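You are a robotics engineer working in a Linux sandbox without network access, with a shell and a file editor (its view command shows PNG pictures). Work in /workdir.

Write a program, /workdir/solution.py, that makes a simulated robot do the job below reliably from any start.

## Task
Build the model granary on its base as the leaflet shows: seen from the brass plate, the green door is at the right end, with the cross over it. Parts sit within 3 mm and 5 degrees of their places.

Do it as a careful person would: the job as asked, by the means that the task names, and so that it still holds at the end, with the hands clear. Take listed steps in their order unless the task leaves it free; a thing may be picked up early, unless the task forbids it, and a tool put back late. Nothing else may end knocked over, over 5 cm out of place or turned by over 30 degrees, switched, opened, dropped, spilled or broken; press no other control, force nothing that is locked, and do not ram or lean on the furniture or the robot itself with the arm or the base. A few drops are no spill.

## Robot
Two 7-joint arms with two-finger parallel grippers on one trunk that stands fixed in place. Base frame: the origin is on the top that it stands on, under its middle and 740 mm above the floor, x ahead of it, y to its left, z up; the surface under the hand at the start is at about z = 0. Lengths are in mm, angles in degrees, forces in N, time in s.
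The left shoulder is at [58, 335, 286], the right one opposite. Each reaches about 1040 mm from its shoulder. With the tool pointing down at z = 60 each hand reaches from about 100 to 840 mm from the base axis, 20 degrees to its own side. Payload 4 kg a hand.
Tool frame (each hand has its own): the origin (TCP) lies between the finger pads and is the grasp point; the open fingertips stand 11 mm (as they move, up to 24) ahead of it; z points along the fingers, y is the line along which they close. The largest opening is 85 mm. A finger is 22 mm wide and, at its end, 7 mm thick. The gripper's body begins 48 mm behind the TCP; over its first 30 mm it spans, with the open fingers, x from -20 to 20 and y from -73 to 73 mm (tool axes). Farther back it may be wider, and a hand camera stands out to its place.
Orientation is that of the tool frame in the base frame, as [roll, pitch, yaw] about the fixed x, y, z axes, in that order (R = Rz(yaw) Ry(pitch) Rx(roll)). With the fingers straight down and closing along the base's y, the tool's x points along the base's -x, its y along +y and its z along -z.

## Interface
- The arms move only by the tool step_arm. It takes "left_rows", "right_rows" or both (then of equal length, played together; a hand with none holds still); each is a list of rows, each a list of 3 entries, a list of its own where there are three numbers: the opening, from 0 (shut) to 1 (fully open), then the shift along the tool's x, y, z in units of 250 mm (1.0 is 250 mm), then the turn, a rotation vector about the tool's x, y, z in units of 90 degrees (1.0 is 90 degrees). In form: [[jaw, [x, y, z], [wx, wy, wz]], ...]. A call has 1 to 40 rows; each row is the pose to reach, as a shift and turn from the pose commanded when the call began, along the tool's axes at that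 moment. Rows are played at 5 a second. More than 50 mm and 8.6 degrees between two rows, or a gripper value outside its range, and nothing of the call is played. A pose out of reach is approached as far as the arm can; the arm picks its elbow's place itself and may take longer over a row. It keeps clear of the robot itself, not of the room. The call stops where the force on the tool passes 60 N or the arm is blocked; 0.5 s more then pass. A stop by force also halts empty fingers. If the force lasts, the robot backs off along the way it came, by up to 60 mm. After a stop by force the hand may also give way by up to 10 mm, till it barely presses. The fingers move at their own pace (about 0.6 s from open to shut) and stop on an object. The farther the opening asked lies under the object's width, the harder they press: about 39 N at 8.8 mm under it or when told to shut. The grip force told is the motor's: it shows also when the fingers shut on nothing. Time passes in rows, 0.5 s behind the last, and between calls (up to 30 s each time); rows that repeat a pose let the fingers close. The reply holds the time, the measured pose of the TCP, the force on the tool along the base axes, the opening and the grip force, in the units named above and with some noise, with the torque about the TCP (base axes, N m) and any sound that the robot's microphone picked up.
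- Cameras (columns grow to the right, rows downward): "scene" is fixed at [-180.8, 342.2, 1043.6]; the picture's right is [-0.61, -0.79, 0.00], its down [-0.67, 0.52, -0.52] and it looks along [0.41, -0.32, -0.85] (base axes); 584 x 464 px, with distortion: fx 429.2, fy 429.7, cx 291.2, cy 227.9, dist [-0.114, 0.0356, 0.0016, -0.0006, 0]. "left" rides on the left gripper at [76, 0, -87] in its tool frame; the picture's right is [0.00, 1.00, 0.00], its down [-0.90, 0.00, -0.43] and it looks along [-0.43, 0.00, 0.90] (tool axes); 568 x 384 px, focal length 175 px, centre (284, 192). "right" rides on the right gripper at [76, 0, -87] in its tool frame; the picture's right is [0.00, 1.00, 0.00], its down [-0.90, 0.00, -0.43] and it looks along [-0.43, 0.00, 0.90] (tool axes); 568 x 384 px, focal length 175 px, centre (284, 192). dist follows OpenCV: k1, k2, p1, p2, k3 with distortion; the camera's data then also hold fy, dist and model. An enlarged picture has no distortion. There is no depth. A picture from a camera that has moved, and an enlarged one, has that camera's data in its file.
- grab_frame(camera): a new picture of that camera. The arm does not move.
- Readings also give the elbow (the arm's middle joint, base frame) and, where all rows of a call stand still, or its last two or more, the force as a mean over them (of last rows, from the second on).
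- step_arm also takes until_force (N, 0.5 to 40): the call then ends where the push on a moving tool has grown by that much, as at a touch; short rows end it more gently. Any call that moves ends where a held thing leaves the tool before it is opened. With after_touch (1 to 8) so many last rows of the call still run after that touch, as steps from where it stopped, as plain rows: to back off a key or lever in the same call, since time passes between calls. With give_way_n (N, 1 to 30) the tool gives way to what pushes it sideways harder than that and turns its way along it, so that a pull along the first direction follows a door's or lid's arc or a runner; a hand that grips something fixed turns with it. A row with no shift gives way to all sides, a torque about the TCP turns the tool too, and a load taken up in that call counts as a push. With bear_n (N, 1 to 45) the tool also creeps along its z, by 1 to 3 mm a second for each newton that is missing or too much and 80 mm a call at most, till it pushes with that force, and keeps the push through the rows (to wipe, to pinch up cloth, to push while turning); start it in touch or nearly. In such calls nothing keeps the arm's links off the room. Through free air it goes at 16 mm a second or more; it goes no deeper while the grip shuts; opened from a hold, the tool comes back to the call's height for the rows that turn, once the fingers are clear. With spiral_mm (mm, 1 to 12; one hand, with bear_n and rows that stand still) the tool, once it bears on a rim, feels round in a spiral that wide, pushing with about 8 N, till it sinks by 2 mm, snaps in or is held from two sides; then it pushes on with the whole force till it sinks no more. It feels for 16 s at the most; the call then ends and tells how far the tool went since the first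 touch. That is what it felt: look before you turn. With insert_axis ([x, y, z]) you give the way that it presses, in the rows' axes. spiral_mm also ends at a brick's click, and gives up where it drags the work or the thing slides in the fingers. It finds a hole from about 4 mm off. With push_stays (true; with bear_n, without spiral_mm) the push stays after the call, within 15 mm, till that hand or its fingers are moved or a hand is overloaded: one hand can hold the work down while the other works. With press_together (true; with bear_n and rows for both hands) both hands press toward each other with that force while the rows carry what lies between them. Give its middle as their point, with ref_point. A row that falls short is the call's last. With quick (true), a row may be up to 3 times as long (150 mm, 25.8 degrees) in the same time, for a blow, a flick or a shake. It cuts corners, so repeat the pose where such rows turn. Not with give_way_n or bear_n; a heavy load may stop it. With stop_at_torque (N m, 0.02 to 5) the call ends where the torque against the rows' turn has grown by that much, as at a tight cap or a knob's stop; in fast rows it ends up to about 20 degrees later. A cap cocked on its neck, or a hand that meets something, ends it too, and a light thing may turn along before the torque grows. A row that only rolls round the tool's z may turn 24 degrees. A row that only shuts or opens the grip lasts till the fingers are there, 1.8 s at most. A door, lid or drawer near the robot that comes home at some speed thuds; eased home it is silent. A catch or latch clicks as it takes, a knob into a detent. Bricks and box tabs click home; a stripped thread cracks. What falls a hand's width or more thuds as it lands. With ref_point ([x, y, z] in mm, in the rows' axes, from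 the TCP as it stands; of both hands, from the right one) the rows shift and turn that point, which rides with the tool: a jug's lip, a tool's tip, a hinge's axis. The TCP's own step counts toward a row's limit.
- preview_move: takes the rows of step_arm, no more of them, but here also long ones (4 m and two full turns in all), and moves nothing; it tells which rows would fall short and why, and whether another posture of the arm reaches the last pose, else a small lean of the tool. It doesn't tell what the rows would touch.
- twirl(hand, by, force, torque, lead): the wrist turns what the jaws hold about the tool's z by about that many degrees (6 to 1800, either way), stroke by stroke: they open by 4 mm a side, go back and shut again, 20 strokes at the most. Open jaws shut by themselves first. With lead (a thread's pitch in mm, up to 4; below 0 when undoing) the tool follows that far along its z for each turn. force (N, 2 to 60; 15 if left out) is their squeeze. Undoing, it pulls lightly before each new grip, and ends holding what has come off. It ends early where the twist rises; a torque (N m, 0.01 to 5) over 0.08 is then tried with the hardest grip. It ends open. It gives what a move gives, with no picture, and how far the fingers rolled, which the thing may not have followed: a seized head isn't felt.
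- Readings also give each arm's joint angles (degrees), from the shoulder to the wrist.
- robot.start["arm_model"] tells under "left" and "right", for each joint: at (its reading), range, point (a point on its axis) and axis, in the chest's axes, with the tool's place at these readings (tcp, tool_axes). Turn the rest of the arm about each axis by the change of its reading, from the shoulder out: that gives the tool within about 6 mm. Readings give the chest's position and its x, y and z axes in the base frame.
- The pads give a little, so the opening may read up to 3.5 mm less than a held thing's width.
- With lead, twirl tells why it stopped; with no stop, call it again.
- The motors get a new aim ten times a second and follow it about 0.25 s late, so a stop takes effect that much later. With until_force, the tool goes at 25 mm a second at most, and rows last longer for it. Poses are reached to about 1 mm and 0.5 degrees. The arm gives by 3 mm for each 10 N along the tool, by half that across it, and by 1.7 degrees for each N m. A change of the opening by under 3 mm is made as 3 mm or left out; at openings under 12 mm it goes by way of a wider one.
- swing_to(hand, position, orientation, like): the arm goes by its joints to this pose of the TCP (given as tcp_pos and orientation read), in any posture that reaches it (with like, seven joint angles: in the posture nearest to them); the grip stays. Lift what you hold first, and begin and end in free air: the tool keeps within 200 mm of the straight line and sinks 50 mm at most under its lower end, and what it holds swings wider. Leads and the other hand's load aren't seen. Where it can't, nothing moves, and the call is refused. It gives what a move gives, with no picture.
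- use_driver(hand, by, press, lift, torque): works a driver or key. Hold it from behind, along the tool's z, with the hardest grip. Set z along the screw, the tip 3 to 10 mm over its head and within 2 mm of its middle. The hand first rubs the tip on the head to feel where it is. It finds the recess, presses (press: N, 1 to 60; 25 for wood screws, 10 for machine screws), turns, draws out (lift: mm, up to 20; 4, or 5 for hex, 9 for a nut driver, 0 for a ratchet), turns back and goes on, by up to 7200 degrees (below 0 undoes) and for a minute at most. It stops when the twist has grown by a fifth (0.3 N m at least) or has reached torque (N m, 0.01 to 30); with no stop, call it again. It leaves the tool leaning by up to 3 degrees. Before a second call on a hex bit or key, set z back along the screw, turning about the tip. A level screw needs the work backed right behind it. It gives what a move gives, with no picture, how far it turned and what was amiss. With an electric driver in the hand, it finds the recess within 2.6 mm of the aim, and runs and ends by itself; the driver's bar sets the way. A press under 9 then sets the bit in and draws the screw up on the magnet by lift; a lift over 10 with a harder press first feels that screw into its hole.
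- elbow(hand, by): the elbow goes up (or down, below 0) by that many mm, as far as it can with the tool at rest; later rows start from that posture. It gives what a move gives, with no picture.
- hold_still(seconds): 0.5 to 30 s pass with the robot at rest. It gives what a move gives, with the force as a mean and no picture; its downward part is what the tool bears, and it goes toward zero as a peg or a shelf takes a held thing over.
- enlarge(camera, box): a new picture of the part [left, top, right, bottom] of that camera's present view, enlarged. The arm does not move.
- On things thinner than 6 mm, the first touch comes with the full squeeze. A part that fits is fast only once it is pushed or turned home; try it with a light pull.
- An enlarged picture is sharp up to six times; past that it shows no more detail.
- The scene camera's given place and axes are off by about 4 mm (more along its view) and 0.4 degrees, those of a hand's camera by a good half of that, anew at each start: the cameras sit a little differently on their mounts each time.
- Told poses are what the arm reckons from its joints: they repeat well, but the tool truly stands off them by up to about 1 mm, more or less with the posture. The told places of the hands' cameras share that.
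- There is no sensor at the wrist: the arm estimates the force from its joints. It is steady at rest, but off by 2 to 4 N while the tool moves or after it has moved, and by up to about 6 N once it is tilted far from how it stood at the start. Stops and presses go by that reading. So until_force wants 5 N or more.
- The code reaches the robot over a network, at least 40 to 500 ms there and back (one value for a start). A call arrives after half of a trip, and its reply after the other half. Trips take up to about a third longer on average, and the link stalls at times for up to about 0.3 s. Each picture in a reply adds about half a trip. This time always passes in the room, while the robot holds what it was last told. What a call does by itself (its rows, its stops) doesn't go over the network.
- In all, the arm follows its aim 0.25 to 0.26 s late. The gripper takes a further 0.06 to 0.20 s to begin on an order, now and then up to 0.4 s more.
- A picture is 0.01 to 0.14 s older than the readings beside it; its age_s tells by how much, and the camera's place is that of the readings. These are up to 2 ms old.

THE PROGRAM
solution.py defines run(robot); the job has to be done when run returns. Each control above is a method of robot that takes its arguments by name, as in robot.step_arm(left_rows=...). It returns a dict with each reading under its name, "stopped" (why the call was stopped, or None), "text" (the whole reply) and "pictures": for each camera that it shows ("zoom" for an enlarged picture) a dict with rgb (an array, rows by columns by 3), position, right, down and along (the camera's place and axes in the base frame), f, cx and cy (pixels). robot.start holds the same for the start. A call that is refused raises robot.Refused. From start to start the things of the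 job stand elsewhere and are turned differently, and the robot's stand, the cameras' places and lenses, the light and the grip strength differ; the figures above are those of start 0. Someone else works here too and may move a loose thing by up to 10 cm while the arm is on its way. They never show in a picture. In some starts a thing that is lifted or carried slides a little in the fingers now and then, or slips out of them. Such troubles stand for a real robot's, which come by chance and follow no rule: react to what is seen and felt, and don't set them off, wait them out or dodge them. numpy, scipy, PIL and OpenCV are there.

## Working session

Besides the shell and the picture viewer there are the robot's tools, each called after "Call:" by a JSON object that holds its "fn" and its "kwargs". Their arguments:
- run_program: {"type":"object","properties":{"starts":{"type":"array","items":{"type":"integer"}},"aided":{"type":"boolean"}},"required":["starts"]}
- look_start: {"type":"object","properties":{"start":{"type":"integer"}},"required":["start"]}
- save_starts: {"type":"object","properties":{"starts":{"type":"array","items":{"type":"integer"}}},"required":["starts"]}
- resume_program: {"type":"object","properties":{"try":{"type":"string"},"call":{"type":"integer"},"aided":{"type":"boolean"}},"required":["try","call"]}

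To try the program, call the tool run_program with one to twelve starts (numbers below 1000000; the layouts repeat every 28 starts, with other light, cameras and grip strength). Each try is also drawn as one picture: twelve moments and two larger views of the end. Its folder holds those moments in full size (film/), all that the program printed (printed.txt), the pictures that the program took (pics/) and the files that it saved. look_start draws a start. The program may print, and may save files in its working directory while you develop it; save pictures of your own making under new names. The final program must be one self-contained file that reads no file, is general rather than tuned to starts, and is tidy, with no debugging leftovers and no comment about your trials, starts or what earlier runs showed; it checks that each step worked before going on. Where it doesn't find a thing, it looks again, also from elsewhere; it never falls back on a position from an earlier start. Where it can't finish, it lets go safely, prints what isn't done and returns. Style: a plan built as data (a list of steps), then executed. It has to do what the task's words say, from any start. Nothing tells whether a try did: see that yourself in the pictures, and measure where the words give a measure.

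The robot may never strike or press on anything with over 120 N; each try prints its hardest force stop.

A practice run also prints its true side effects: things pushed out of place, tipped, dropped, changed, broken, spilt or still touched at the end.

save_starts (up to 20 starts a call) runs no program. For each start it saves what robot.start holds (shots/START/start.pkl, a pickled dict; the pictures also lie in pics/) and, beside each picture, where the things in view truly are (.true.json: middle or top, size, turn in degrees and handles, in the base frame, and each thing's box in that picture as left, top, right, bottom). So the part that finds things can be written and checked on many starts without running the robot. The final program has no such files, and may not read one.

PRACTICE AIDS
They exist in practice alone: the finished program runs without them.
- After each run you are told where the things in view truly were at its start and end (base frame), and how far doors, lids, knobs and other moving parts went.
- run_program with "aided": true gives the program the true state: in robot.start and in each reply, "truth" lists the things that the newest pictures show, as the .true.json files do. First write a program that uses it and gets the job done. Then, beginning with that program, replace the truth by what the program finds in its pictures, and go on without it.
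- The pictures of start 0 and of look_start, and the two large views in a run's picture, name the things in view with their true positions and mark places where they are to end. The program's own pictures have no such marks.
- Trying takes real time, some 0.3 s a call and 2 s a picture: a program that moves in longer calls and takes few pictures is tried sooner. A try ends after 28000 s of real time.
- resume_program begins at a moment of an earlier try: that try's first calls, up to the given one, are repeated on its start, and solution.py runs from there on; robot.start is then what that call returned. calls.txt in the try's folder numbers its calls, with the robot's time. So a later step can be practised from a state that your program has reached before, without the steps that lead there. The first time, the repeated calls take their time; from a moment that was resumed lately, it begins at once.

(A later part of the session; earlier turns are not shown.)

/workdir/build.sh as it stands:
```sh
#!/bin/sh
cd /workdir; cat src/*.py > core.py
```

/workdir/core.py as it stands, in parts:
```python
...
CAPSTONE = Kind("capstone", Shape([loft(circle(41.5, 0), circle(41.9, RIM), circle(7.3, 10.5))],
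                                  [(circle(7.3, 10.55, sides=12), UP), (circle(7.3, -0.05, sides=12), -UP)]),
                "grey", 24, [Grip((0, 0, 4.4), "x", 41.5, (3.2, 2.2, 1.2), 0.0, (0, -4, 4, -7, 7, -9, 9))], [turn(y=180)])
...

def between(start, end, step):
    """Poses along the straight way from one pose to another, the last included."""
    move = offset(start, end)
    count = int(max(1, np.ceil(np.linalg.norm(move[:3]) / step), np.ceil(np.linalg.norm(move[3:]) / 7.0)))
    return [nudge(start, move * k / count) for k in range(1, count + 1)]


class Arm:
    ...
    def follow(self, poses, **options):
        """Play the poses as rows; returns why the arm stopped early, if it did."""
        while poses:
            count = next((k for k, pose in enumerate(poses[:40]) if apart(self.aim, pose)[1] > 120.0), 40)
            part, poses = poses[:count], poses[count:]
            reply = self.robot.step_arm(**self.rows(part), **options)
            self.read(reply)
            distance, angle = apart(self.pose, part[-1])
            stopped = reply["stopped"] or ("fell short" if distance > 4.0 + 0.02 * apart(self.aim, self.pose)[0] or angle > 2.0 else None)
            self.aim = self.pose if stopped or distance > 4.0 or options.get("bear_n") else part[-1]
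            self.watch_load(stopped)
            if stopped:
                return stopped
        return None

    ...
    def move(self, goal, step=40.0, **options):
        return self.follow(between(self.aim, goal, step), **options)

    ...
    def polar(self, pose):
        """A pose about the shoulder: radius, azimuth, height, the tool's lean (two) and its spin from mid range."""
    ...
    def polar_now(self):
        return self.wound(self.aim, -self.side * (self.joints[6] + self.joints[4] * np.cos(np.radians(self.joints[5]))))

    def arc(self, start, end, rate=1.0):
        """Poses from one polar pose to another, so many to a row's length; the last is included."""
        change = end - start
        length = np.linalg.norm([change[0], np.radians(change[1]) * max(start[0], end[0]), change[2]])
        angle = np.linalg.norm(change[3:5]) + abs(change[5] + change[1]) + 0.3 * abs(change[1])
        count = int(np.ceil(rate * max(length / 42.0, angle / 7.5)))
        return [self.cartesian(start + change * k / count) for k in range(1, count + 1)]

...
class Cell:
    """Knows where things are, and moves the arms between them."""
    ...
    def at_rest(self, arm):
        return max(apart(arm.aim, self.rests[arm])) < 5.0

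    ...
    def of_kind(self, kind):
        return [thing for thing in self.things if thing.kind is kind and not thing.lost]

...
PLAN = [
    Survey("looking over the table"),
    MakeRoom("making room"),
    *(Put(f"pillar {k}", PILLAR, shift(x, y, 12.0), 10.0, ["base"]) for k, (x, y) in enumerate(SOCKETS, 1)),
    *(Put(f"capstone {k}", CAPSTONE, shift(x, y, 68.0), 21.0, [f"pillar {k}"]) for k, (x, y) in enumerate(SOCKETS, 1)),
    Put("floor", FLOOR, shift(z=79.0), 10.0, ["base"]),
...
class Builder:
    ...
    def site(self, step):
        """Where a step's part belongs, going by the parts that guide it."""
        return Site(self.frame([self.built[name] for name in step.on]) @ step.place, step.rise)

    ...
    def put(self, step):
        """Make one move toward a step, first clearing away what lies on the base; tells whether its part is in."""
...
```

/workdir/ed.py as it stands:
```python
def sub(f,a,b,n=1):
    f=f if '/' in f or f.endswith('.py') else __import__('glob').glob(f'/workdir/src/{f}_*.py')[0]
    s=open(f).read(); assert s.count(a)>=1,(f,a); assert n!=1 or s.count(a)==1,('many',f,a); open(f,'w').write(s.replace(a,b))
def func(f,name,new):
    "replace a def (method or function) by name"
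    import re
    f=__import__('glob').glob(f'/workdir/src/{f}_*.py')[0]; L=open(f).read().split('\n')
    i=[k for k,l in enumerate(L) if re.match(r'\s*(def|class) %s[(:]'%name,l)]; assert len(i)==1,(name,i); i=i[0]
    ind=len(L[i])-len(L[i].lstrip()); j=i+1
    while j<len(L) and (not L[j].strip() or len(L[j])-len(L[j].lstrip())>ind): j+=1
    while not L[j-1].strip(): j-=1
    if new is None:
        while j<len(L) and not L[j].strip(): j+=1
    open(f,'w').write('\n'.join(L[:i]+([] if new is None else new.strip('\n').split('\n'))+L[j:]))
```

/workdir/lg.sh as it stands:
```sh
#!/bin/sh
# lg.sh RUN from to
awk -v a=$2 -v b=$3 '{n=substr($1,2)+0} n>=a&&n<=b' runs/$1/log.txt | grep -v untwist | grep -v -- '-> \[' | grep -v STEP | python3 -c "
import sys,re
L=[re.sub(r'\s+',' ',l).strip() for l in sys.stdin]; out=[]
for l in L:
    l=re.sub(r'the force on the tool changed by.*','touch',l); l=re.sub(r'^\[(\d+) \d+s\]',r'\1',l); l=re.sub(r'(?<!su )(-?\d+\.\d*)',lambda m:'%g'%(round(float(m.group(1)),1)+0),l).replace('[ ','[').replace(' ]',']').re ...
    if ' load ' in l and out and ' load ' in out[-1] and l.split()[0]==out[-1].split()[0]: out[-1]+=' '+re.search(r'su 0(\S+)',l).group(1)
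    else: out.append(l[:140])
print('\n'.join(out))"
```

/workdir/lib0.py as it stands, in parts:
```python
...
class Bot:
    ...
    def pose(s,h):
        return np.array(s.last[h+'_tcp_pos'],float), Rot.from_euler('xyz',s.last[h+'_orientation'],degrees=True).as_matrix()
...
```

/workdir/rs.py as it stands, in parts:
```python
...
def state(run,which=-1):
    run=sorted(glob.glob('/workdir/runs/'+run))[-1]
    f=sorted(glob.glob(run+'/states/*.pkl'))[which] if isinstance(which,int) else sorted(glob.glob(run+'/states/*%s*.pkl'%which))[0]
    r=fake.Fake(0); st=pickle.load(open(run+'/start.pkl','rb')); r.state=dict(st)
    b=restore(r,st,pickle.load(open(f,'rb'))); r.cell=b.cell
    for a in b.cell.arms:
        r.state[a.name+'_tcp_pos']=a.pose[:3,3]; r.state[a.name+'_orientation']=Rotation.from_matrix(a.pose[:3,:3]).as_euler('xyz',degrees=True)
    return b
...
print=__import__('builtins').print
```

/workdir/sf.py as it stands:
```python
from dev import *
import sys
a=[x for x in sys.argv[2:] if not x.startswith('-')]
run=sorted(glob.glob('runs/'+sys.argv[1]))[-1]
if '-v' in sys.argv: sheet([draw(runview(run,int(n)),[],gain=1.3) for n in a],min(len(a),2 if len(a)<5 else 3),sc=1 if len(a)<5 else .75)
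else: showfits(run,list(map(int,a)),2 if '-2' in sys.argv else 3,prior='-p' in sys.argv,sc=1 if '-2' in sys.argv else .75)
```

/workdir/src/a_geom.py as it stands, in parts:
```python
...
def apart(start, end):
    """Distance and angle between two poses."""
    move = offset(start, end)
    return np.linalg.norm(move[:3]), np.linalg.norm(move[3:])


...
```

Call:
{"fn": "run_program", "kwargs": {"starts": [84,85,86,87,88,89,90,91], "aided": true}}

```text
start 84: the program ran to its end; ended at 1831 s after 1163 calls; force stops 0; side effects: none; picture: runs/047_start84/film.png
truly, at the start (base frame, mm): granary base middle [363.0, -229.0, 11.0], turned -79.0 degrees; granary pillar middle [488.0, 283.0, 39.0], turned 127.0 degrees; pillar capstone middle [379.0, -24.0, 6.0], turned -75.0 degrees; granary pillar middle [445.0, 216.0, 39.0], turned 11.0 degrees; pillar capstone middle [106.0, 88.0, 6.0], turned -123.0 degrees; granary pillar middle [159.0, -126.0, 39.0], turned 101.0 degrees; pillar capstone middle [261.0, 164.0, 6.0], turned -109.0 degrees; granary pillar middle [209.0, -108.0, 39.0], turned 5.0 degrees; pillar capstone middle [381.0, 266.0, 6.0], turned 114.0 degrees; granary pillar middle [370.0, 34.0, 39.0], turned 52.0 degrees; pillar capstone middle [346.0, 172.0, 6.0], turned 77.0 degrees; granary pillar middle [215.0, -262.0, 39.0], turned 179.0 degrees; pillar capstone middle [193.0, 309.0, 6.0], turned 24.0 degrees; granary floor middle [243.0, -530.0, 19.0], turned 25.0 degrees; door gable middle [478.0, -477.0, 59.0], turned 86.0 degrees; plain gable middle [474.0, -532.0, 59.0], turned -94.0 degrees
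truly, at the end (base frame, mm): granary base middle [363.0, -229.0, 11.0], turned -79.0 degrees; granary pillar middle [407.0, -300.0, 50.0], turned -80.0 degrees; pillar capstone middle [320.0, -157.0, 73.0], turned -18.0 degrees; granary pillar middle [350.0, -311.0, 50.0], turned -170.0 degrees; pillar capstone middle [335.0, -235.0, 73.0], turned 53.0 degrees; pillar capstone middle [392.0, -224.0, 73.0], turned -144.0 degrees; granary pillar middle [321.0, -157.0, 50.0], turned 101.0 degrees; pillar capstone middle [350.0, -312.0, 73.0], turned 118.0 degrees; granary pillar middle [378.0, -147.0, 50.0], turned -80.0 degrees; pillar capstone middle [379.0, -147.0, 73.0], turned -18.0 degrees; granary pillar middle [335.0, -234.0, 50.0], turned -171.0 degrees; granary floor middle [364.0, -229.0, 97.0], turned 100.0 degrees; door gable middle [383.0, -332.0, 133.0], turned -80.0 degrees; plain gable middle [346.0, -127.0, 133.0], turned 100.0 degrees; roof cross middle [383.0, -332.0, 227.0], turned -80.0 degrees; roof pinnacle middle [347.0, -128.0, 224.0], turned 100.0 degrees
built 20 t 1831 166:pillar 3: pillar does not sit in fingers as it should | 401:capstone 3: capstone is not where it was | 530:capstone 5: capstone slip | 831:back wall: wall does not go in | 951:cross: cross slip | 1050:pinnacle: pinnacle slip | 1158:The granary is built.

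start 85: the program ran to its end; ended at 1356 s after 797 calls; force stops 0; side effects: none; picture: runs/047_start85/film.png
truly, at the start (base frame, mm): granary base middle [215.0, -184.0, 11.0], turned -90.0 degrees; granary pillar middle [246.0, 438.0, 39.0], turned -46.0 degrees; pillar capstone middle [363.0, -87.0, 6.0], turned -143.0 degrees; granary pillar middle [341.0, -164.0, 39.0], turned 14.0 degrees; pillar capstone middle [343.0, 68.0, 6.0], turned -17.0 degrees; granary pillar middle [450.0, 35.0, 39.0], turned 97.0 degrees; pillar capstone middle [83.0, 229.0, 6.0], turned -89.0 degrees; granary pillar middle [7.0, 182.0, 39.0], turned -142.0 degrees; pillar capstone middle [300.0, 199.0, 6.0], turned 113.0 degrees; granary pillar middle [433.0, -64.0, 39.0], turned -142.0 degrees; pillar capstone middle [357.0, 396.0, 6.0], turned 156.0 degrees; granary pillar middle [141.0, 411.0, 39.0], turned 80.0 degrees; pillar capstone middle [258.0, 266.0, 6.0], turned 22.0 degrees; granary floor middle [252.0, -508.0, 19.0], turned -75.0 degrees; door gable middle [467.0, -346.0, 59.0], turned 101.0 degrees; plain gable middle [478.0, -401.0, 59.0], turned -79.0 degrees
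truly, at the end (base frame, mm): granary base middle [215.0, -184.0, 11.0], turned -90.0 degrees; granary pillar middle [244.0, -263.0, 50.0], turned -90.0 degrees; pillar capstone middle [186.0, -107.0, 73.0], turned -23.0 degrees; granary pillar middle [186.0, -107.0, 50.0], turned -90.0 degrees; pillar capstone middle [244.0, -106.0, 73.0], turned -1.0 degrees; granary pillar middle [186.0, -185.0, 50.0], turned 90.0 degrees; pillar capstone middle [186.0, -184.0, 73.0], turned -160.0 degrees; granary pillar middle [245.0, -106.0, 50.0], turned 90.0 degrees; pillar capstone middle [244.0, -262.0, 73.0], turned 154.0 degrees; granary pillar middle [187.0, -262.0, 50.0], turned 90.0 degrees; pillar capstone middle [187.0, -262.0, 73.0], turned -38.0 degrees; granary floor middle [216.0, -185.0, 97.0], turned 90.0 degrees; door gable middle [377.0, -446.0, 8.0], turned 168.0 degrees; plain gable middle [478.0, -401.0, 59.0], turned -79.0 degrees; roof cross middle [394.0, -180.0, 30.0], turned -73.0 degrees; roof pinnacle middle [534.0, -229.0, 27.0], turned 2.0 degrees
built 13 t 1356 207:pillar 4: pillar slip | 480:capstone 3: capstone slip | 738:door gable: door gable slip | 777:door gable: door gable is not where it was | 795:door gable: door gable cannot be moved | 795:Stopped: no way is left for door gable.  Not done: door gabl

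start 86: the program ran to its end; ended at 1698 s after 1313 calls; force stops 0; side effects: none; picture: runs/047_start86/film.png
truly, at the start (base frame, mm): granary base middle [334.0, 200.0, 11.0], turned -102.0 degrees; granary pillar middle [211.0, 158.0, 39.0], turned -51.0 degrees; pillar capstone middle [360.0, 637.0, 6.0], turned 67.0 degrees; granary pillar middle [216.0, 759.0, 39.0], turned 72.0 degrees; pillar capstone middle [385.0, 741.0, 6.0], turned -137.0 degrees; granary pillar middle [241.0, 282.0, 39.0], turned -55.0 degrees; pillar capstone middle [512.0, 630.0, 6.0], turned -16.0 degrees; granary pillar middle [473.0, 236.0, 39.0], turned -69.0 degrees; pillar capstone middle [430.0, 577.0, 6.0], turned -103.0 degrees; granary pillar middle [542.0, 269.0, 39.0], turned -166.0 degrees; pillar capstone middle [496.0, 766.0, 6.0], turned 91.0 degrees; granary pillar middle [528.0, 192.0, 39.0], turned -140.0 degrees; pillar capstone middle [215.0, 515.0, 6.0], turned 14.0 degrees; granary floor middle [153.0, -139.0, 19.0], turned -127.0 degrees; door gable middle [377.0, -87.0, 59.0], turned 71.0 degrees; plain gable middle [359.0, -140.0, 59.0], turned -109.0 degrees
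truly, at the end (base frame, mm): granary base middle [334.0, 200.0, 11.0], turned -102.0 degrees; granary pillar middle [307.0, 207.0, 50.0], turned -12.0 degrees; pillar capstone middle [380.0, 270.0, 73.0], turned 140.0 degrees; granary pillar middle [347.0, 118.0, 50.0], turned -12.0 degrees; pillar capstone middle [290.0, 131.0, 73.0], turned -72.0 degrees; granary pillar middle [324.0, 283.0, 50.0], turned -12.0 degrees; pillar capstone middle [363.0, 195.0, 73.0], turned -75.0 degrees; granary pillar middle [380.0, 271.0, 50.0], turned 167.0 degrees; pillar capstone middle [324.0, 283.0, 73.0], turned -169.0 degrees; granary pillar middle [290.0, 131.0, 50.0], turned 168.0 degrees; pillar capstone middle [347.0, 118.0, 73.0], turned 93.0 degrees; granary pillar middle [364.0, 195.0, 50.0], turned 78.0 degrees; pillar capstone middle [307.0, 207.0, 73.0], turned -102.0 degrees; granary floor middle [335.0, 202.0, 97.0], turned -102.0 degrees; door gable middle [313.0, 99.0, 133.0], turned -102.0 degrees; roof cross middle [313.0, 98.0, 227.0], turned -102.0 degrees
built 20 t 1698 263:pillar 6: pillar slip | 335:capstone 1: capstone is not where it was | 412:capstone 2: capstone slip | 595:capstone 6: capstone slip | 664:floor: floor slip | 747:door gable: door gable slip | 1083:pinnacle: pinnacle slip | 1238:pinnacle: pinnacle slip | 1309:The granary is built.

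start 87: the program ran to its end; ended at 2172 s after 1268 calls; force stops 0; side effects: none; picture: runs/047_start87/film.png
truly, at the start (base frame, mm): granary base middle [335.0, 65.0, 11.0], turned -17.0 degrees; granary pillar middle [239.0, 644.0, 39.0], turned -105.0 degrees; pillar capstone middle [212.0, 312.0, 6.0], turned 84.0 degrees; granary pillar middle [210.0, 241.0, 39.0], turned -150.0 degrees; pillar capstone middle [420.0, 696.0, 6.0], turned 161.0 degrees; granary pillar middle [386.0, 288.0, 39.0], turned 166.0 degrees; pillar capstone middle [292.0, 641.0, 6.0], turned -91.0 degrees; granary pillar middle [164.0, 167.0, 39.0], turned 91.0 degrees; pillar capstone middle [421.0, 382.0, 6.0], turned 162.0 degrees; granary pillar middle [332.0, 226.0, 39.0], turned 65.0 degrees; pillar capstone middle [452.0, 499.0, 6.0], turned 134.0 degrees; granary pillar middle [200.0, 573.0, 39.0], turned 119.0 degrees; pillar capstone middle [448.0, 585.0, 6.0], turned -158.0 degrees; granary floor middle [110.0, -136.0, 19.0], turned -111.0 degrees; door gable middle [352.0, -143.0, 59.0], turned 80.0 degrees; plain gable middle [342.0, -198.0, 59.0], turned -100.0 degrees
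truly, at the end (base frame, mm): granary base middle [335.0, 65.0, 11.0], turned -17.0 degrees; granary pillar middle [402.0, 14.0, 50.0], turned 162.0 degrees; pillar capstone middle [252.0, 60.0, 73.0], turned -30.0 degrees; granary pillar middle [418.0, 69.0, 50.0], turned -17.0 degrees; pillar capstone middle [418.0, 69.0, 73.0], turned -92.0 degrees; granary pillar middle [327.0, 38.0, 50.0], turned -18.0 degrees; pillar capstone middle [402.0, 14.0, 73.0], turned -78.0 degrees; granary pillar middle [253.0, 60.0, 50.0], turned 162.0 degrees; pillar capstone middle [270.0, 117.0, 73.0], turned 19.0 degrees; granary pillar middle [270.0, 116.0, 50.0], turned 73.0 degrees; pillar capstone middle [327.0, 37.0, 73.0], turned 25.0 degrees; granary pillar middle [344.0, 93.0, 50.0], turned 73.0 degrees; pillar capstone middle [345.0, 93.0, 73.0], turned 111.0 degrees; granary floor middle [336.0, 66.0, 97.0], turned -17.0 degrees; door gable middle [435.0, 35.0, 133.0], turned -18.0 degrees; plain gable middle [236.0, -79.0, 8.0], turned -90.0 degrees
built 14 t 2172 where it was | 1095:plain gable: plain gable is not where it was | 1112:plain gable: plain gable is not where it was | 1129:plain gable: plain gable is not where it was | 1146:plain gable: plain gable is not where it was | 1163:plain gable: plain gable is not where it was | 1180:plain gable: plain gable is not where it was | 1197:plain gable: plain gable is not where it was | 1214:plain gable: plain gable is not where it was | 1231:plain gable: plain gable is not where it was | 1248:plain gable: plain gable is not where it was | 1248:Stopped: no way is left for plain gable.  Not done: plain ga

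start 88: the program ran to its end; ended at 1654 s after 1162 calls; force stops 0; side effects: none; picture: runs/047_start88/film.png
truly, at the start (base frame, mm): granary base middle [354.0, -98.0, 11.0], turned -79.0 degrees; granary pillar middle [278.0, 55.0, 39.0], turned -77.0 degrees; pillar capstone middle [274.0, 484.0, 6.0], turned -136.0 degrees; pillar capstone middle [198.0, -63.0, 6.0], turned -131.0 degrees; granary pillar middle [377.0, 154.0, 39.0], turned -105.0 degrees; granary pillar middle [507.0, 12.0, 39.0], turned -94.0 degrees; pillar capstone middle [516.0, 449.0, 6.0], turned 138.0 degrees; granary pillar middle [204.0, -175.0, 39.0], turned -110.0 degrees; pillar capstone middle [359.0, 392.0, 6.0], turned 31.0 degrees; granary pillar middle [494.0, -93.0, 39.0], turned -32.0 degrees; pillar capstone middle [269.0, 337.0, 6.0], turned -95.0 degrees; granary floor middle [268.0, -342.0, 19.0], turned 7.0 degrees; door gable middle [499.0, -312.0, 59.0], turned 108.0 degrees; plain gable middle [517.0, -365.0, 59.0], turned -72.0 degrees; roof cross middle [478.0, -50.0, 30.0], turned 108.0 degrees; roof pinnacle middle [761.0, -292.0, 27.0], turned -94.0 degrees
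truly, at the end (base frame, mm): granary base middle [354.0, -98.0, 11.0], turned -79.0 degrees; granary pillar middle [311.0, -27.0, 50.0], turned 101.0 degrees; pillar capstone middle [398.0, -170.0, 73.0], turned -21.0 degrees; granary pillar middle [398.0, -169.0, 50.0], turned 11.0 degrees; pillar capstone middle [311.0, -27.0, 73.0], turned -120.0 degrees; granary pillar middle [341.0, -180.0, 50.0], turned -169.0 degrees; granary pillar middle [368.0, -16.0, 50.0], turned -169.0 degrees; pillar capstone middle [341.0, -181.0, 73.0], turned 120.0 degrees; granary pillar middle [326.0, -104.0, 50.0], turned -168.0 degrees; pillar capstone middle [384.0, -92.0, 73.0], turned -63.0 degrees; granary pillar middle [383.0, -93.0, 50.0], turned -79.0 degrees; granary floor middle [355.0, -97.0, 97.0], turned 101.0 degrees; door gable middle [517.0, -363.0, 37.0], turned 107.0 degrees; plain gable middle [533.0, -415.0, 25.0], turned -65.0 degrees; roof cross middle [478.0, -50.0, 30.0], turned 108.0 degrees; roof pinnacle middle [761.0, -292.0, 27.0], turned -94.0 degrees
built 13 t 1654 215:pillar 4: pillar slip | 616:floor: floor slip | 724:door gable: door gable has not been found | 874:door gable: door gable is nowhere to be seen | 874:door gable: door gable has not been found | 1017:door gable: door gable is nowhere to be seen | 1017:door gable: door gable has not been found | 1159:door gable: door gable is nowhere to be seen | 1159:Stopped: no way is left for door gable.  Not done: door gabl

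start 89: the program ran to its end; ended at 580 s after 378 calls; force stops 0; side effects: none; picture: runs/047_start89/film.png
truly, at the start (base frame, mm): granary base middle [338.0, -263.0, 11.0], turned -162.0 degrees; granary pillar middle [357.0, 9.0, 39.0], turned 42.0 degrees; pillar capstone middle [113.0, -200.0, 6.0], turned -66.0 degrees; granary pillar middle [209.0, -172.0, 39.0], turned -177.0 degrees; pillar capstone middle [90.0, 226.0, 6.0], turned -33.0 degrees; granary pillar middle [310.0, -150.0, 39.0], turned -53.0 degrees; pillar capstone middle [329.0, 174.0, 6.0], turned 31.0 degrees; granary pillar middle [68.0, 57.0, 39.0], turned 46.0 degrees; pillar capstone middle [330.0, 305.0, 6.0], turned -125.0 degrees; pillar capstone middle [135.0, 158.0, 6.0], turned -142.0 degrees; granary pillar middle [378.0, -118.0, 39.0], turned 8.0 degrees; pillar capstone middle [204.0, 192.0, 6.0], turned -97.0 degrees; granary floor middle [211.0, -589.0, 19.0], turned -122.0 degrees; door gable middle [476.0, -455.0, 59.0], turned 103.0 degrees; plain gable middle [489.0, -510.0, 59.0], turned -77.0 degrees; roof cross middle [542.0, -243.0, 30.0], turned 90.0 degrees
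truly, at the end (base frame, mm): granary base middle [338.0, -263.0, 11.0], turned -162.0 degrees; granary pillar middle [347.0, -292.0, 51.0], turned 18.0 degrees; pillar capstone middle [113.0, -200.0, 6.0], turned -66.0 degrees; granary pillar middle [329.0, -236.0, 51.0], turned -163.0 degrees; pillar capstone middle [90.0, 226.0, 6.0], turned -33.0 degrees; granary pillar middle [421.0, -268.0, 51.0], turned -73.0 degrees; pillar capstone middle [329.0, 174.0, 6.0], turned 31.0 degrees; granary pillar middle [255.0, -259.0, 51.0], turned 18.0 degrees; pillar capstone middle [330.0, 305.0, 6.0], turned -125.0 degrees; granary pillar middle [273.0, -315.0, 51.0], turned -72.0 degrees; pillar capstone middle [135.0, 158.0, 6.0], turned -142.0 degrees; granary pillar middle [404.0, -213.0, 51.0], turned 18.0 degrees; pillar capstone middle [204.0, 192.0, 6.0], turned -97.0 degrees; granary floor middle [211.0, -589.0, 19.0], turned -122.0 degrees; door gable middle [476.0, -455.0, 59.0], turned 103.0 degrees; plain gable middle [489.0, -510.0, 59.0], turned -77.0 degrees
built 6 t 580 265:pillar 6: pillar slip | 367:Stopped: row 1 steps farther than a row can; nothing moved.

start 90: the program ran to its end; ended at 1551 s after 1145 calls; force stops 0; side effects: none; picture: runs/047_start90/film.png
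truly, at the start (base frame, mm): granary base middle [283.0, 110.0, 11.0], turned 111.0 degrees; granary pillar middle [478.0, 170.0, 39.0], turned -163.0 degrees; pillar capstone middle [203.0, 371.0, 6.0], turned 61.0 degrees; granary pillar middle [266.0, 402.0, 39.0], turned 86.0 degrees; pillar capstone middle [384.0, 693.0, 6.0], turned 139.0 degrees; granary pillar middle [526.0, 541.0, 39.0], turned 145.0 degrees; pillar capstone middle [446.0, 342.0, 6.0], turned 118.0 degrees; granary pillar middle [391.0, 502.0, 39.0], turned -155.0 degrees; pillar capstone middle [255.0, 474.0, 6.0], turned 61.0 degrees; granary pillar middle [243.0, 603.0, 39.0], turned 141.0 degrees; pillar capstone middle [473.0, 471.0, 6.0], turned -169.0 degrees; granary pillar middle [439.0, 42.0, 39.0], turned -5.0 degrees; pillar capstone middle [640.0, 542.0, 6.0], turned -144.0 degrees; granary floor middle [195.0, -193.0, 19.0], turned -108.0 degrees; door gable middle [368.0, -179.0, 59.0], turned 76.0 degrees; plain gable middle [355.0, -233.0, 59.0], turned -104.0 degrees
truly, at the end (base frame, mm): granary base middle [283.0, 110.0, 11.0], turned 111.0 degrees; granary pillar middle [283.0, 27.0, 50.0], turned -69.0 degrees; granary pillar middle [310.0, 120.0, 50.0], turned 21.0 degrees; pillar capstone middle [229.0, 172.0, 73.0], turned -125.0 degrees; granary pillar middle [228.0, 172.0, 50.0], turned 21.0 degrees; pillar capstone middle [337.0, 48.0, 73.0], turned 125.0 degrees; granary pillar middle [255.0, 99.0, 50.0], turned -69.0 degrees; pillar capstone middle [309.0, 120.0, 73.0], turned -10.0 degrees; granary pillar middle [282.0, 193.0, 50.0], turned -69.0 degrees; pillar capstone middle [255.0, 99.0, 73.0], turned -132.0 degrees; granary pillar middle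 [337.0, 48.0, 50.0], turned -159.0 degrees; pillar capstone middle [282.0, 193.0, 73.0], turned 86.0 degrees; granary floor middle [283.0, 111.0, 97.0], turned 111.0 degrees; door gable middle [245.0, 207.0, 133.0], turned 111.0 degrees; plain gable middle [320.0, 14.0, 133.0], turned -69.0 degrees; roof cross middle [245.0, 207.0, 227.0], turned 111.0 degrees
built 20 t 1550 286:pillar 6: pillar slip | 448:capstone 2: capstone slip | 706:door gable: door gable slip | 888:back wall: wall does not go in | 949:roof: roof slip | 1034:cross: cross slip | 1140:The granary is built.

start 91: the program ran to its end; ended at 1430 s after 1149 calls; force stops 0; side effects: none; picture: runs/047_start91/film.png
truly, at the start (base frame, mm): granary base middle [154.0, 173.0, 11.0], turned 169.0 degrees; granary pillar middle [286.0, 315.0, 39.0], turned 4.0 degrees; pillar capstone middle [228.0, 668.0, 6.0], turned 34.0 degrees; granary pillar middle [362.0, 536.0, 39.0], turned 170.0 degrees; pillar capstone middle [504.0, 673.0, 6.0], turned 78.0 degrees; granary pillar middle [346.0, 259.0, 39.0], turned -50.0 degrees; pillar capstone middle [368.0, 423.0, 6.0], turned 105.0 degrees; granary pillar middle [85.0, 511.0, 39.0], turned -160.0 degrees; pillar capstone middle [402.0, 783.0, 6.0], turned 43.0 degrees; granary pillar middle [383.0, 320.0, 39.0], turned -156.0 degrees; pillar capstone middle [145.0, 418.0, 6.0], turned 134.0 degrees; granary pillar middle [373.0, 481.0, 39.0], turned 127.0 degrees; pillar capstone middle [350.0, 690.0, 6.0], turned -78.0 degrees; granary floor middle [276.0, -56.0, 19.0], turned -88.0 degrees; door gable middle [410.0, -75.0, 59.0], turned 78.0 degrees; plain gable middle [399.0, -130.0, 59.0], turned -102.0 degrees
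truly, at the end (base frame, mm): granary base middle [154.0, 173.0, 11.0], turned 169.0 degrees; granary pillar middle [225.0, 128.0, 50.0], turned -102.0 degrees; pillar capstone middle [159.0, 201.0, 73.0], turned -83.0 degrees; granary pillar middle [71.0, 159.0, 50.0], turned 168.0 degrees; pillar capstone middle [83.0, 217.0, 73.0], turned -84.0 degrees; granary pillar middle [236.0, 186.0, 50.0], turned -12.0 degrees; pillar capstone middle [225.0, 128.0, 73.0], turned 94.0 degrees; granary pillar middle [148.0, 144.0, 50.0], turned -11.0 degrees; pillar capstone middle [71.0, 160.0, 73.0], turned -102.0 degrees; granary pillar middle [160.0, 201.0, 50.0], turned 168.0 degrees; pillar capstone middle [235.0, 186.0, 73.0], turned 48.0 degrees; granary pillar middle [83.0, 216.0, 50.0], turned 78.0 degrees; pillar capstone middle [148.0, 145.0, 73.0], turned 167.0 degrees; granary floor middle [154.0, 172.0, 97.0], turned -12.0 degrees; door gable middle [51.0, 193.0, 133.0], turned 169.0 degrees; plain gable middle [256.0, 151.0, 133.0], turned -12.0 degrees
built 20 t 1430 515:floor: floor slip | 602:door gable: door gable slip | 637:door gable: door gable is not where it was | 670:door gable: door gable is not where it was | 975:cross: cross slip | 1145:The granary is built.
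```

```bash
cd /workdir; tail -22 runs/047_start89/log.txt | cut -c1-170; sed -n 364,369p runs/047_start89/calls.txt | cut -c1-250; awk '{w=$4; if(w=="NONE") w=w" "$6; print $2,$3,w}' /tmp/mc1.txt | sort | uniq -c | awk '{printf "%s; ", $0} END {print ""}' | sed 's/  */ /g'
```

```text
[341 530s]    fit#146 swung pillar moved [-0.7   0.   -3.83  0.28 -7.1   0.06] su 0.61 n 127
[341 530s]    fit#147 swung pillar moved [-0.26  0.35 -0.43  0.34 -3.48 -0.06] su 0.41 n 128
[341 530s]    fit#148 swung pillar moved [-1.43 -0.25  2.98  0.44 -3.58  0.34] su 0.40 n 118
[341 530s] STEP pillar 6
[353 546s]    fit#149 measure base moved [ 0.67 -0.73  0.02  0.    0.   -0.03] su 0.58 n 195
[354 546s]    fit#150 slid_down pillar moved [ 0.06 -0.4   0.16 -0.02  0.1   0.1 ] su 0.72 n 141
[354 546s]    fit#151 slid_down pillar moved [-0.07  0.65  5.43 -0.08 -0.03  0.08] su 0.26 n 139
[354 546s]    fit#152 slid_down pillar moved [-0.75 -0.23  0.9   0.18 -0.56 -0.05] su 0.14 n 132
[354 546s]    fit#153 swung pillar moved [ 0.07 -0.73  0.43 -0.29  0.13  0.33] su 0.79 n 143
[354 546s]    fit#154 swung pillar moved [ 0.07 -0.73  0.44 -0.29  0.13  0.33] su 0.79 n 143
[354 546s]    fit#155 swung pillar moved [-0.02 -1.19 -1.64 -4.62 -1.1   0.22] su 0.44 n 134
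[354 546s]    fit#156 swung pillar moved [-2.31  6.62  1.01 10.59  3.67  0.2 ] su 0.69 n 144
[354 546s]    fit#157 swung pillar moved [ 0.23 -0.45 -0.82 -0.77 -0.34 -0.  ] su 0.35 n 141
[354 546s]    fit#158 swung pillar moved [ 0.53 -1.33 -0.55  0.66  0.06  0.26] su 0.32 n 141
[355 548s]    home_in err [ 0.   -0.07  0.03 -0.01  0.19  0.04]
[356 552s]    descend short 0.0 err [ 0.1   0.13  0.23 -0.01  0.19  0.04] F [-0.6  0.8  1.2]
[364 560s]    fit#159 measure pillar moved [ 0.29  0.15  0.14  0.49 -0.35  0.25] su 0.75 n 224
[364 560s]    fit#160 measure pillar moved [ 0.24  0.27  0.1   0.48 -0.18  0.28] su 0.75 n 224
[364 560s]  placed pillar 6 off [0.22 0.26 0.   0.   0.   0.29] in base [77.71 28.91 12.  ]
[364 560s] STEP capstone 1
[364 560s]  pick capstone [ 113.34 -199.42    0.  ] right cost 0.5 tilt 30 width 41.9 rise 0 exit [0. 0. 1.]
[367 562s] PRINT Stopped: row 1 steps farther than a row can; nothing moved.  Not done: capstone 1, capstone 2, capstone 3, capstone 4, capstone 5, capstone 6, floor, doo
364 560.2 s enlarge
365 562.4 s step_arm
366 562.9 s preview_move
367 563.7 s preview_move
368 565.0 s step_arm
369 566.3 s step_arm
 8 back_wall 0 straight; 3 back_wall 1 NONE 0; 2 back_wall 1 PUSH; 23 back_wall 1 hand; 1 capstone_4 0 NONE 0; 3 capstone_4 0 straight; 3 capstone_4 1 NONE 0; 29 capstone_4 1 hand; 3 cross 1 PUSH; 22 cross 1 straight; 8 cross 1 table; 6 door_gable 1 NONE 0; 4 door_gable 1 PUSH; 11 door_gable 1 hand; 1 door_gable 2 NONE 0; 2 door_gable 2 PUSH; 12 door_gable 2 hand; 36 floor 0 straight; 7 pillar_5 0 straight; 4 pillar_5 1 PUSH; 17 pillar_5 1 straight; 8 pillar_5 1 table; 2 pinnacle 0 straight; 6 pinnacle 1 ASIDE; 2 pinnacle 1 NONE 0; 4 pinnacle 1 straight; 5 pinnacle 1 table; 4 pinnacle 2 ASIDE; 1 pinnacle 2 NONE 0; 3 pinnacle 2 PUSH; 1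 pinnacle 2 straight; 5 pinnacle 2 table; 3 plain_gable 0 straight; 3 plain_gable 1 NONE 0; 2 plain_gable 1 PUSH; 12 plain_gable 1 hand; 1 plain_gable 2 NONE 0; 3 plain_gable 2 PUSH; 12 plain_gable 2 hand; 6 roof 0 straight; 30 roof 1 hand; 
```

```bash
cd /workdir; export OMP_NUM_THREADS=1; cat > t90.py <<'EOF'
from rs import *
b=state('047_start89','0364'); c=b.cell; step=PLAN[b.done]; site=b.site(step)
part=min(c.of_kind(CAPSTONE),key=lambda p:np.linalg.norm(p.pose[:2,3]-[113,-199]))
for a in c.arms: print(a.name,a.polar_now().round(1),a.joints,c.at_rest(a))
a=c.arms[1]
o=Cell.routes
def routes(s,arm,goal):
    for p in o(s,arm,goal):
        d=np.array([apart(x,y) for x,y in itertools.pairwise([arm.aim]+p)]); print(arm.name,len(p),d.max(0),d[:4].round(1).tolist(),arm.polar(goal).round()); yield p
Cell.routes=routes
try: b.put(step)
except Exception as e: print(repr(e))
EOF
python3 t90.py | head; grep -n "def offset" -A14 src/a_geom.py; grep -n "steps farther" -B3 runs/047_start89/replies.txt | cut -c1-300 | head
```

```text
left [290.  20. 350.   0.  -0.  -0.] [-26.3  -2.8  -5.6 101.2  -0.3  81.4   0.8] True
right [225.  -13.4 149.2  42.9  25.7 121.1] [-59.1  39.1 -21.4 114.  -13.9  72.3 153.9] False
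right 17 [26.88  8.75] [[26.9, 8.7], [25.9, 8.6], [25.0, 8.4], [24.0, 8.2]] [101.  79. 107.   2.  30.  -4.]
AssertionError(([0, [0, 0, 0], [0, 0, 0]], [0.6458823529411765, [0.0682370656506289, 0.016012433572404006, 0.08153297010941674], [0.07022033122260576, -0.032423326558910344, 0.058850591005762155]]))
76:def offset(start, end):
77-    """The move that nudges one pose into another."""
78-    spin = Rotation.from_matrix(end[:3, :3] @ start[:3, :3].T).as_rotvec(degrees=True)
79-    return np.concatenate([end[:3, 3] - start[:3, 3], spin])
80-
81-
82-def apart(start, end):
83-    """Distance and angle between two poses."""
84-    move = offset(start, end)
85-    return np.linalg.norm(move[:3]), np.linalg.norm(move[3:])
86-
87-
88-def plumb(pose):
89-    """Whether a pose's z axis is vertical."""
90-    return abs(pose[2, 2]) > 0.9995
```

```bash
cd /workdir; export OMP_NUM_THREADS=1; python3 - <<'EOF'
from ed import *
sub('f','''def between(start, end, step):
    """Poses along the straight way from one pose to another, the last included."""''','''def between(start, end, step, angle=7.0):
    """Poses along the straight way from one pose to another, at most a step and an angle apart; the last is included."""''')
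sub('f','np.linalg.norm(move[3:]) / 7.0)','np.linalg.norm(move[3:]) / angle)')
sub('f','''        while poses:
            count''','''        poses = [pose for leg in itertools.pairwise([self.aim, *poses]) for pose in between(*leg, 49.0, 8.4)]
        while poses:
            count''')
sub('f','''abs(change[5] + change[1]) + 0.3 * abs(change[1])''','''abs(change[5] + change[1]) + lean * abs(change[1])''')
sub('f','''        change = end - start
''','''        change, lean = end - start, np.radians(max(17.0, *(np.linalg.norm(polar[3:5]) for polar in (start, end))))
''')
EOF
sh build.sh; ./lg.sh 047_start85 738 800 | grep -v "home_in\|PRINT" | head -30;  ./lg.sh 047_start87 960 1100 | grep -v "home_in\|PRINT" | head -24
```

```text
738 step_arm STOP the held thing left the tool []
738 SLIP door gable at [432.3 -316.5 172.9] width 6.8
740 search door gable [432.3 -316.5 172.9]
764 found door gable [344.6 -439.8 8] up [1 -0.2 0] lost []
764 pick door gable [344.6 -439.8 8] right cost 3.6 tilt 0 width 40 rise 0 exit [0 0 1]
777 fit#342 measure door gable [-0.5 0.9 0.4 0.6 -0.2 -1] su 0.37 n 440
779 search door gable [344.6 -439.8 8]
795 found door gable [417.6 -454.5 8] up [-1 0.2 0] lost []
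1010 found plain gable [432.4 -113.7 25] up [-1 -0.2 0] lost []
1010 pick plain gable [432.4 -113.7 25] right cost 4.1 tilt 0 width 40 rise 0 exit [0 0 1]
1024 fit#430 measure plain gable [0.1 0.3 0.2 -0.3 -0.2 0.2] su 0.61 n 418
1028 descend short 0 err [-0.1 -0.8 -0.7 0 0 -0.2] F [-1.1 -0.5 0.1]
1029 jaw 30 -> 40 28N F [-0.7 -0.5 0.2]
1032 fit#431 load plain gable [-0.1 0.1 0 -0.1 0 -0.1] su 0.41 n 110 .37 .20 .45 .47 .42 .83
1032 hand_over plain gable right [507.7 -47.6 253.1] [0 0.6 -0.8] [0.3 -0.6 -0.8]
1035 pick plain gable [504.1 -28.4 248.9] left cost 0 tilt 41 width 16 rise 0 exit [-0.3 0.6 0.8]
1044 fit#438 measure plain gable [0.8 1 -0.8 2.6 3.6 -3.6] su 0.26 n 346
1046 hand_over plain gable right [507.7 -47.6 253.1] [0 0.6 -0.8] [0.3 -0.6 -0.8]
1052 pick plain gable [504.1 -28.4 248.9] left cost 0 tilt 41 width 16 rise 0 exit [-0.3 0.6 0.8]
1061 fit#439 measure plain gable [0.5 1.8 0 2.4 4.5 -2.2] su 0.26 n 356
1063 hand_over plain gable right [507.7 -47.6 253.1] [0 0.6 -0.8] [0.3 -0.6 -0.8]
1069 pick plain gable [504.1 -28.4 248.9] left cost 0 tilt 41 width 16 rise 0 exit [-0.3 0.6 0.8]
1078 fit#440 measure plain gable [0.4 2.1 0.3 2.5 3.3 -2.7] su 0.26 n 360
1080 hand_over plain gable right [507.7 -47.6 253.1] [0 0.6 -0.8] [0.3 -0.6 -0.8]
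1086 pick plain gable [504.1 -28.4 248.9] left cost 0 tilt 41 width 16 rise 0 exit [-0.3 0.6 0.8]
1095 fit#441 measure plain gable [0.3 1.7 0.3 2 3.5 -2.7] su 0.28 n 355
1097 hand_over plain gable right [507.7 -47.6 253.1] [0 0.6 -0.8] [0.3 -0.6 -0.8]
```

```bash
cd /workdir; export OMP_NUM_THREADS=1; python3 sf.py 047_start85 342; cp v/a.png v/b.png; python3 sf.py 047_start87 437 438; python3 -c "
import cv2,numpy as np
a,b=cv2.imread('v/b.png'),cv2.imread('v/a.png'); w=max(a.shape[1],b.shape[1])
cv2.imwrite('v/a.png',np.vstack([cv2.copyMakeBorder(x,0,0,0,w-x.shape[1],0) for x in (a,b)]))"; grep "fit#43[1-7]" runs/047_start87/log.txt | cut -c1-130; cat src/g_find.py | sed -n 120,254p
```

```text
[1032 1698s]    fit#431 slid_down plain gable moved [-0.08  0.09 -0.04 -0.08 -0.02 -0.11] su 0.41 n 110
[1032 1698s]    fit#432 slid_down plain gable moved [-0.58 -0.12  9.11 -0.11 -0.03 -0.1 ] su 0.37 n 110
[1032 1698s]    fit#433 slid_down plain gable moved [-0.23  0.09  2.63 -0.06 -0.02 -0.08] su 0.20 n 145
[1032 1698s]    fit#434 swung plain gable moved [-0.51 -0.02 -0.26 -0.73  1.93 -0.31] su 0.45 n 106
[1032 1698s]    fit#435 swung plain gable moved [ 0.12 -0.12  0.41 -0.98  2.75 -0.29] su 0.47 n 110
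[1032 1698s]    fit#436 swung plain gable moved [-1.59 -0.36 -0.23  1.07 -5.79 -0.33] su 0.42 n 152
[1032 1698s]    fit#437 swung plain gable moved [ 0.56  0.09 -1.31  0.09 -1.73 -0.34] su 0.83 n 105
            wide = ((4, 4, 0, 0, 0, 20) if kind.small else (12, 12, 0, 0, 0, 5)) if upright else (6, 6, 3, 15, 15, 15)
            fine = (4, 4, 0, 0, 0, 10 if kind.small else 3) if upright else (3, 3, 3, 10, 10, 10)
            for pose in likely_poses(kind, rest, maps, grid, 2 + upright * (wanted.count(kind) + kind.small)):
                near = [view for view in views if view.shows(view.project(carry(pose, kind.shape.corners))).any()]
                cargo = [Body(part.shape, pose @ place) for part, place in kind.cargo]
                found = fit(Body(kind.shape, pose), near, known + cargo, freedom(wide), freedom(fine))
                quality = found.support * likeness(Body(kind.shape, found.pose), views, images) - 0.05 * (not upright)
                if quality > least:
                    guesses.append((quality, kind, found.pose))
    wanted, accepted = list(wanted), []
    for _, kind, pose in sorted(guesses, key=lambda guess: -guess[0]):
        if kind in wanted and not overlap(Body(kind.shape, pose), known + [thing.body for thing in accepted]):
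            wanted.remove(kind)
            accepted.append(Thing(kind, pose))
    return accepted


def panel_contrast(panel, pose, views, bodies):
    """How much a panel's tint stands out from the face round it, and how many pixels of it tell so."""
    normal = pose[:3, :3] @ panel.normal
    inner, outer = (carry(pose, points) for points in (panel.inner, panel.outer))
    contrast = area = 0.0
    for view in views:
        sight = view.eye - inner.mean(0)
        seen = [points[view.shows(view.project(points), 2) & ~hidden(view.eye, points, bodies + view.screens)] for points in (inner, outer)]
        if unit(sight) @ normal > 0.2 and min(map(len, seen)) > 4:
            logs = [np.log(view.colours(view.project(points)) + 6.0) for points in seen]
            pixels = panel.area * len(seen[0]) / len(inner) * (unit(sight) @ normal) * view.focus ** 2 / (sight @ sight)
            contrast += pixels * (np.median(logs[0], axis=0) - np.median(logs[1], axis=0)) @ panel.hue
            area += pixels
    return contrast / (area + 1e-9), area


# ---------------------------------------------------------------- finding a part that may lie anyhow, also on other things

def relief(view, things):
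    """For each pixel, the height of the thing that it shows, and which thing that is, counted from 1."""
    codes = np.zeros(view.size[::-1], np.uint16)
    for k, thing in enumerate(things, 1):
        points = carry(thing.pose, thing.shape.skin(2.0))
        pixels = view.project(points).round().astype(int)
        shown = view.shows(pixels)
        np.maximum.at(codes, (pixels[shown, 1], pixels[shown, 0]), 64 * points[shown, 2].clip(0, 900).astype(np.uint16) + k)
    return np.divmod(ndimage.grey_closing(ndimage.grey_dilation(codes, 3), 5), 64)


def clues(view, kind, things, fixtures, table):
    """For each pixel: how its paint speaks for a part, how near an unexplained edge is, and whether it counts; then its relief."""
    heights, owners = relief(view, things)
    _, red, wood, grey = np.moveaxis(paints(view) / np.float32(100), -1, 0)
    suits, odd = red if kind.paint == "red" else wood + grey, np.ones_like(red)
    light, blue = np.log(cv2.GaussianBlur(view.rgb.mean(2, dtype=np.float32), (0, 0), 1.0) + 20.0), tints(view)[1]
    edges = cv2.Canny(np.uint8(90 * (light - 2.9)), 18, 36) * (ndimage.grey_dilation(suits, 5) > 0.5)
    bodies = [thing.body for thing in things]
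    for k in np.unique(owners[owners > 0]):
        own = owners == k
        if (things[k - 1].kind.paint == "red") == (kind.paint == "red"):
            odd[own] = np.maximum((light[own] - np.percentile(light[own], 70)) / 0.12, (np.percentile(blue[own], 30) - blue[own]) / 0.05) - 1
        points, stretch = edge_points(bodies[k - 1], view, bodies, 8.0)
        cv2.polylines(edges, view.project(np.stack([points - stretch / 2, points + stretch / 2], 1)).round().astype(np.int32), False, 0, 5)
    telling = view.silhouette([table]) & ~ndimage.binary_dilation(view.silhouette(fixtures + view.screens), iterations=3)
    counts = ~ndimage.binary_dilation(view.silhouette(view.screens[:2]), iterations=3)
    nearness = np.exp(-(ndimage.distance_transform_edt(edges == 0) / 2.5) ** 2)
    return np.float16(np.dstack([telling * (suits * odd.clip(0, 1) - 3 * (1 - suits)), counts * nearness, counts])), heights


def likely_anyhow(kind, volume, low, cell):
    """The poses that suit a volume of clues best, bred from random ones."""
    dice, shape = np.random.default_rng(0), kind.shape
    inside = dice.uniform(shape.corners.min(0), shape.corners.max(0), (2000, 3))
    sharp = shape.edges[np.einsum("ej,ej->e", shape.edges[:, 2], shape.edges[:, 3]) < 0.8]
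    lengths = np.linalg.norm(sharp[:, 1] - sharp[:, 0], axis=1)
    sharp, along = dice.choice(sharp, 60, p=lengths / lengths.sum()), dice.random((60, 1))
    probes = np.vstack([inside[shape.distance(inside) < -0.5][:30], sharp[:, 0] * along + sharp[:, 1] * (1 - along)]) - shape.centre

    def scores(spins, middles):
        points = (spins.as_matrix().astype(np.float32) @ np.float32(probes.T / cell) + np.float32((middles - low) / cell + 0.5)[..., None])
        cells = np.ravel_multi_index(np.moveaxis(points.astype(np.int16), 1, 0)[::-1], volume.shape[:3], mode="clip")
        return volume.reshape(-1, 2)[cells[:, :30], 0].mean(1) + 2.0 * volume.reshape(-1, 2)[cells[:, 30:], 1].mean(1)

    count, chances = 20000, np.float64(volume.sum(-1).clip(1e-3, None).ravel()) ** 4
    spins = Rotation.from_rotvec(dice.normal(size=(count, 3)) * dice.choice([0.0, 0.3, 2.0], (count, 1)))
    spins = Rotation.from_rotvec(dice.uniform(0, 2 * np.pi, (count, 1)) * UP) * spins * Rotation.from_matrix(dice.choice(kind.attitudes, count)[:, :3, :3])
    middles = np.transpose(np.unravel_index(dice.choice(len(chances), count, p=chances / chances.sum()), volume.shape[:3]))[:, ::-1] * cell + low
    middles -= spins.apply(dice.choice(probes, count))
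    best = scores(spins, middles)
    for count, rounds, stride in ((5000, 8, 0.15), (1500, 25, 0.1), (500, 50, 0.04)):
        keep = np.argsort(-best)[:count]
        spins, middles, best = spins[keep], middles[keep], best[keep]
        for _ in range(rounds):
            steps = dice.normal(0, stride, (2, count, 3)) * dice.random((count, 1))
            trial = Rotation.from_rotvec(2.0 * steps[0]) * spins, middles + shape.radius * steps[1]
            score = scores(*trial)
            better = (score > best)[:, None]
            spins, middles = Rotation.from_quat(np.where(better, trial[0].as_quat(), spins.as_quat())), np.where(better, trial[1], middles)
            best = np.maximum(best, score)
    traits = np.hstack([middles / shape.radius, 0.6 * spins.apply(UP)])
    while best.max() > 0.2:
        k = best.argmax()
        yield shift(*middles[k]) @ turn(*spins[k].as_rotvec(degrees=True)) @ shift(*-shape.centre)
        best[np.linalg.norm(traits - traits[k], axis=1) < 0.2] = 0.0


def credible(body, views, known):
    """Whether a body is seen from two sides, and is for the most part clear of the table and the known ones."""
    skin = carry(body.pose, body.shape.skin(5.0))
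    buried = np.min([shape.distance(carry(inverse(pose), skin)) for shape, pose in known], axis=0) < -2.0
    counts = [[len(edge_points(body, view, others, 7.0)[0]) for others in (known, [])] for view in views]
    eyes = [view.eye for view, (seen, whole) in zip(views, counts) if seen >= max(8, 0.4 * whole)]
    return (buried.mean() < 0.3 and lowest(body) > -5.0 and cdist(spheres([body])[0], spheres(known)[0]).min() > 6.0
            and any(np.linalg.norm(eye - eyes[0]) > 60.0 for eye in eyes))


def hunt(part, views, things, fixtures, table, radius):
    """The pose of a lost part, if the views show it plainly within a radius of where it was."""
    kind, middle = part.kind, part.pose[:3, 3]
    grid, levels = Grid(middle[:2] - radius, middle[:2] + radius, 3.0), np.arange(-3.0, min(middle[2] + 130.0, 270.0), 3.0)
    found = [clues(view, kind, things, fixtures, table) for view in views]
    volume = np.full((len(levels), *grid.size[::-1], 2), (-1.0, 0.0), np.float16)
    for k, level in list(enumerate(levels))[1:-1]:
        seen = sum(grid.rectify(view, image * np.float32(heights <= level)[..., None], level) for view, (image, heights) in zip(views, found))
        volume[k, 1:-1, 1:-1] = (seen[..., :2] / (seen[..., 2:] + 1.5)).clip(-1, 1)[1:-1, 1:-1]
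    known = fixtures + [thing.body for thing in things]
    best, least = None, 0.4
    for k, pose in enumerate([part.pose, *itertools.islice(likely_anyhow(kind, volume, np.append(grid.low, levels[0]), grid.cell), 20)]):
        for slack in ((5, 5, 6, 15, 15, 15), (2, 2, 3, 6, 6, 6)):
            pivot = pose[:3, :3] @ kind.shape.centre
            one = fit(Body(kind.shape, pose), views, known, freedom(slack, pivot=pivot), freedom((3, 3, 3, 8, 8, 8), pivot=pivot))
            pose = one.pose
        quality = one.support * one.count / (one.count + 20)
        if quality > least and credible(Body(kind.shape, one.pose), views, known):
            best, least = one.pose, quality + 0.1 * (k == 0)
    return best
```

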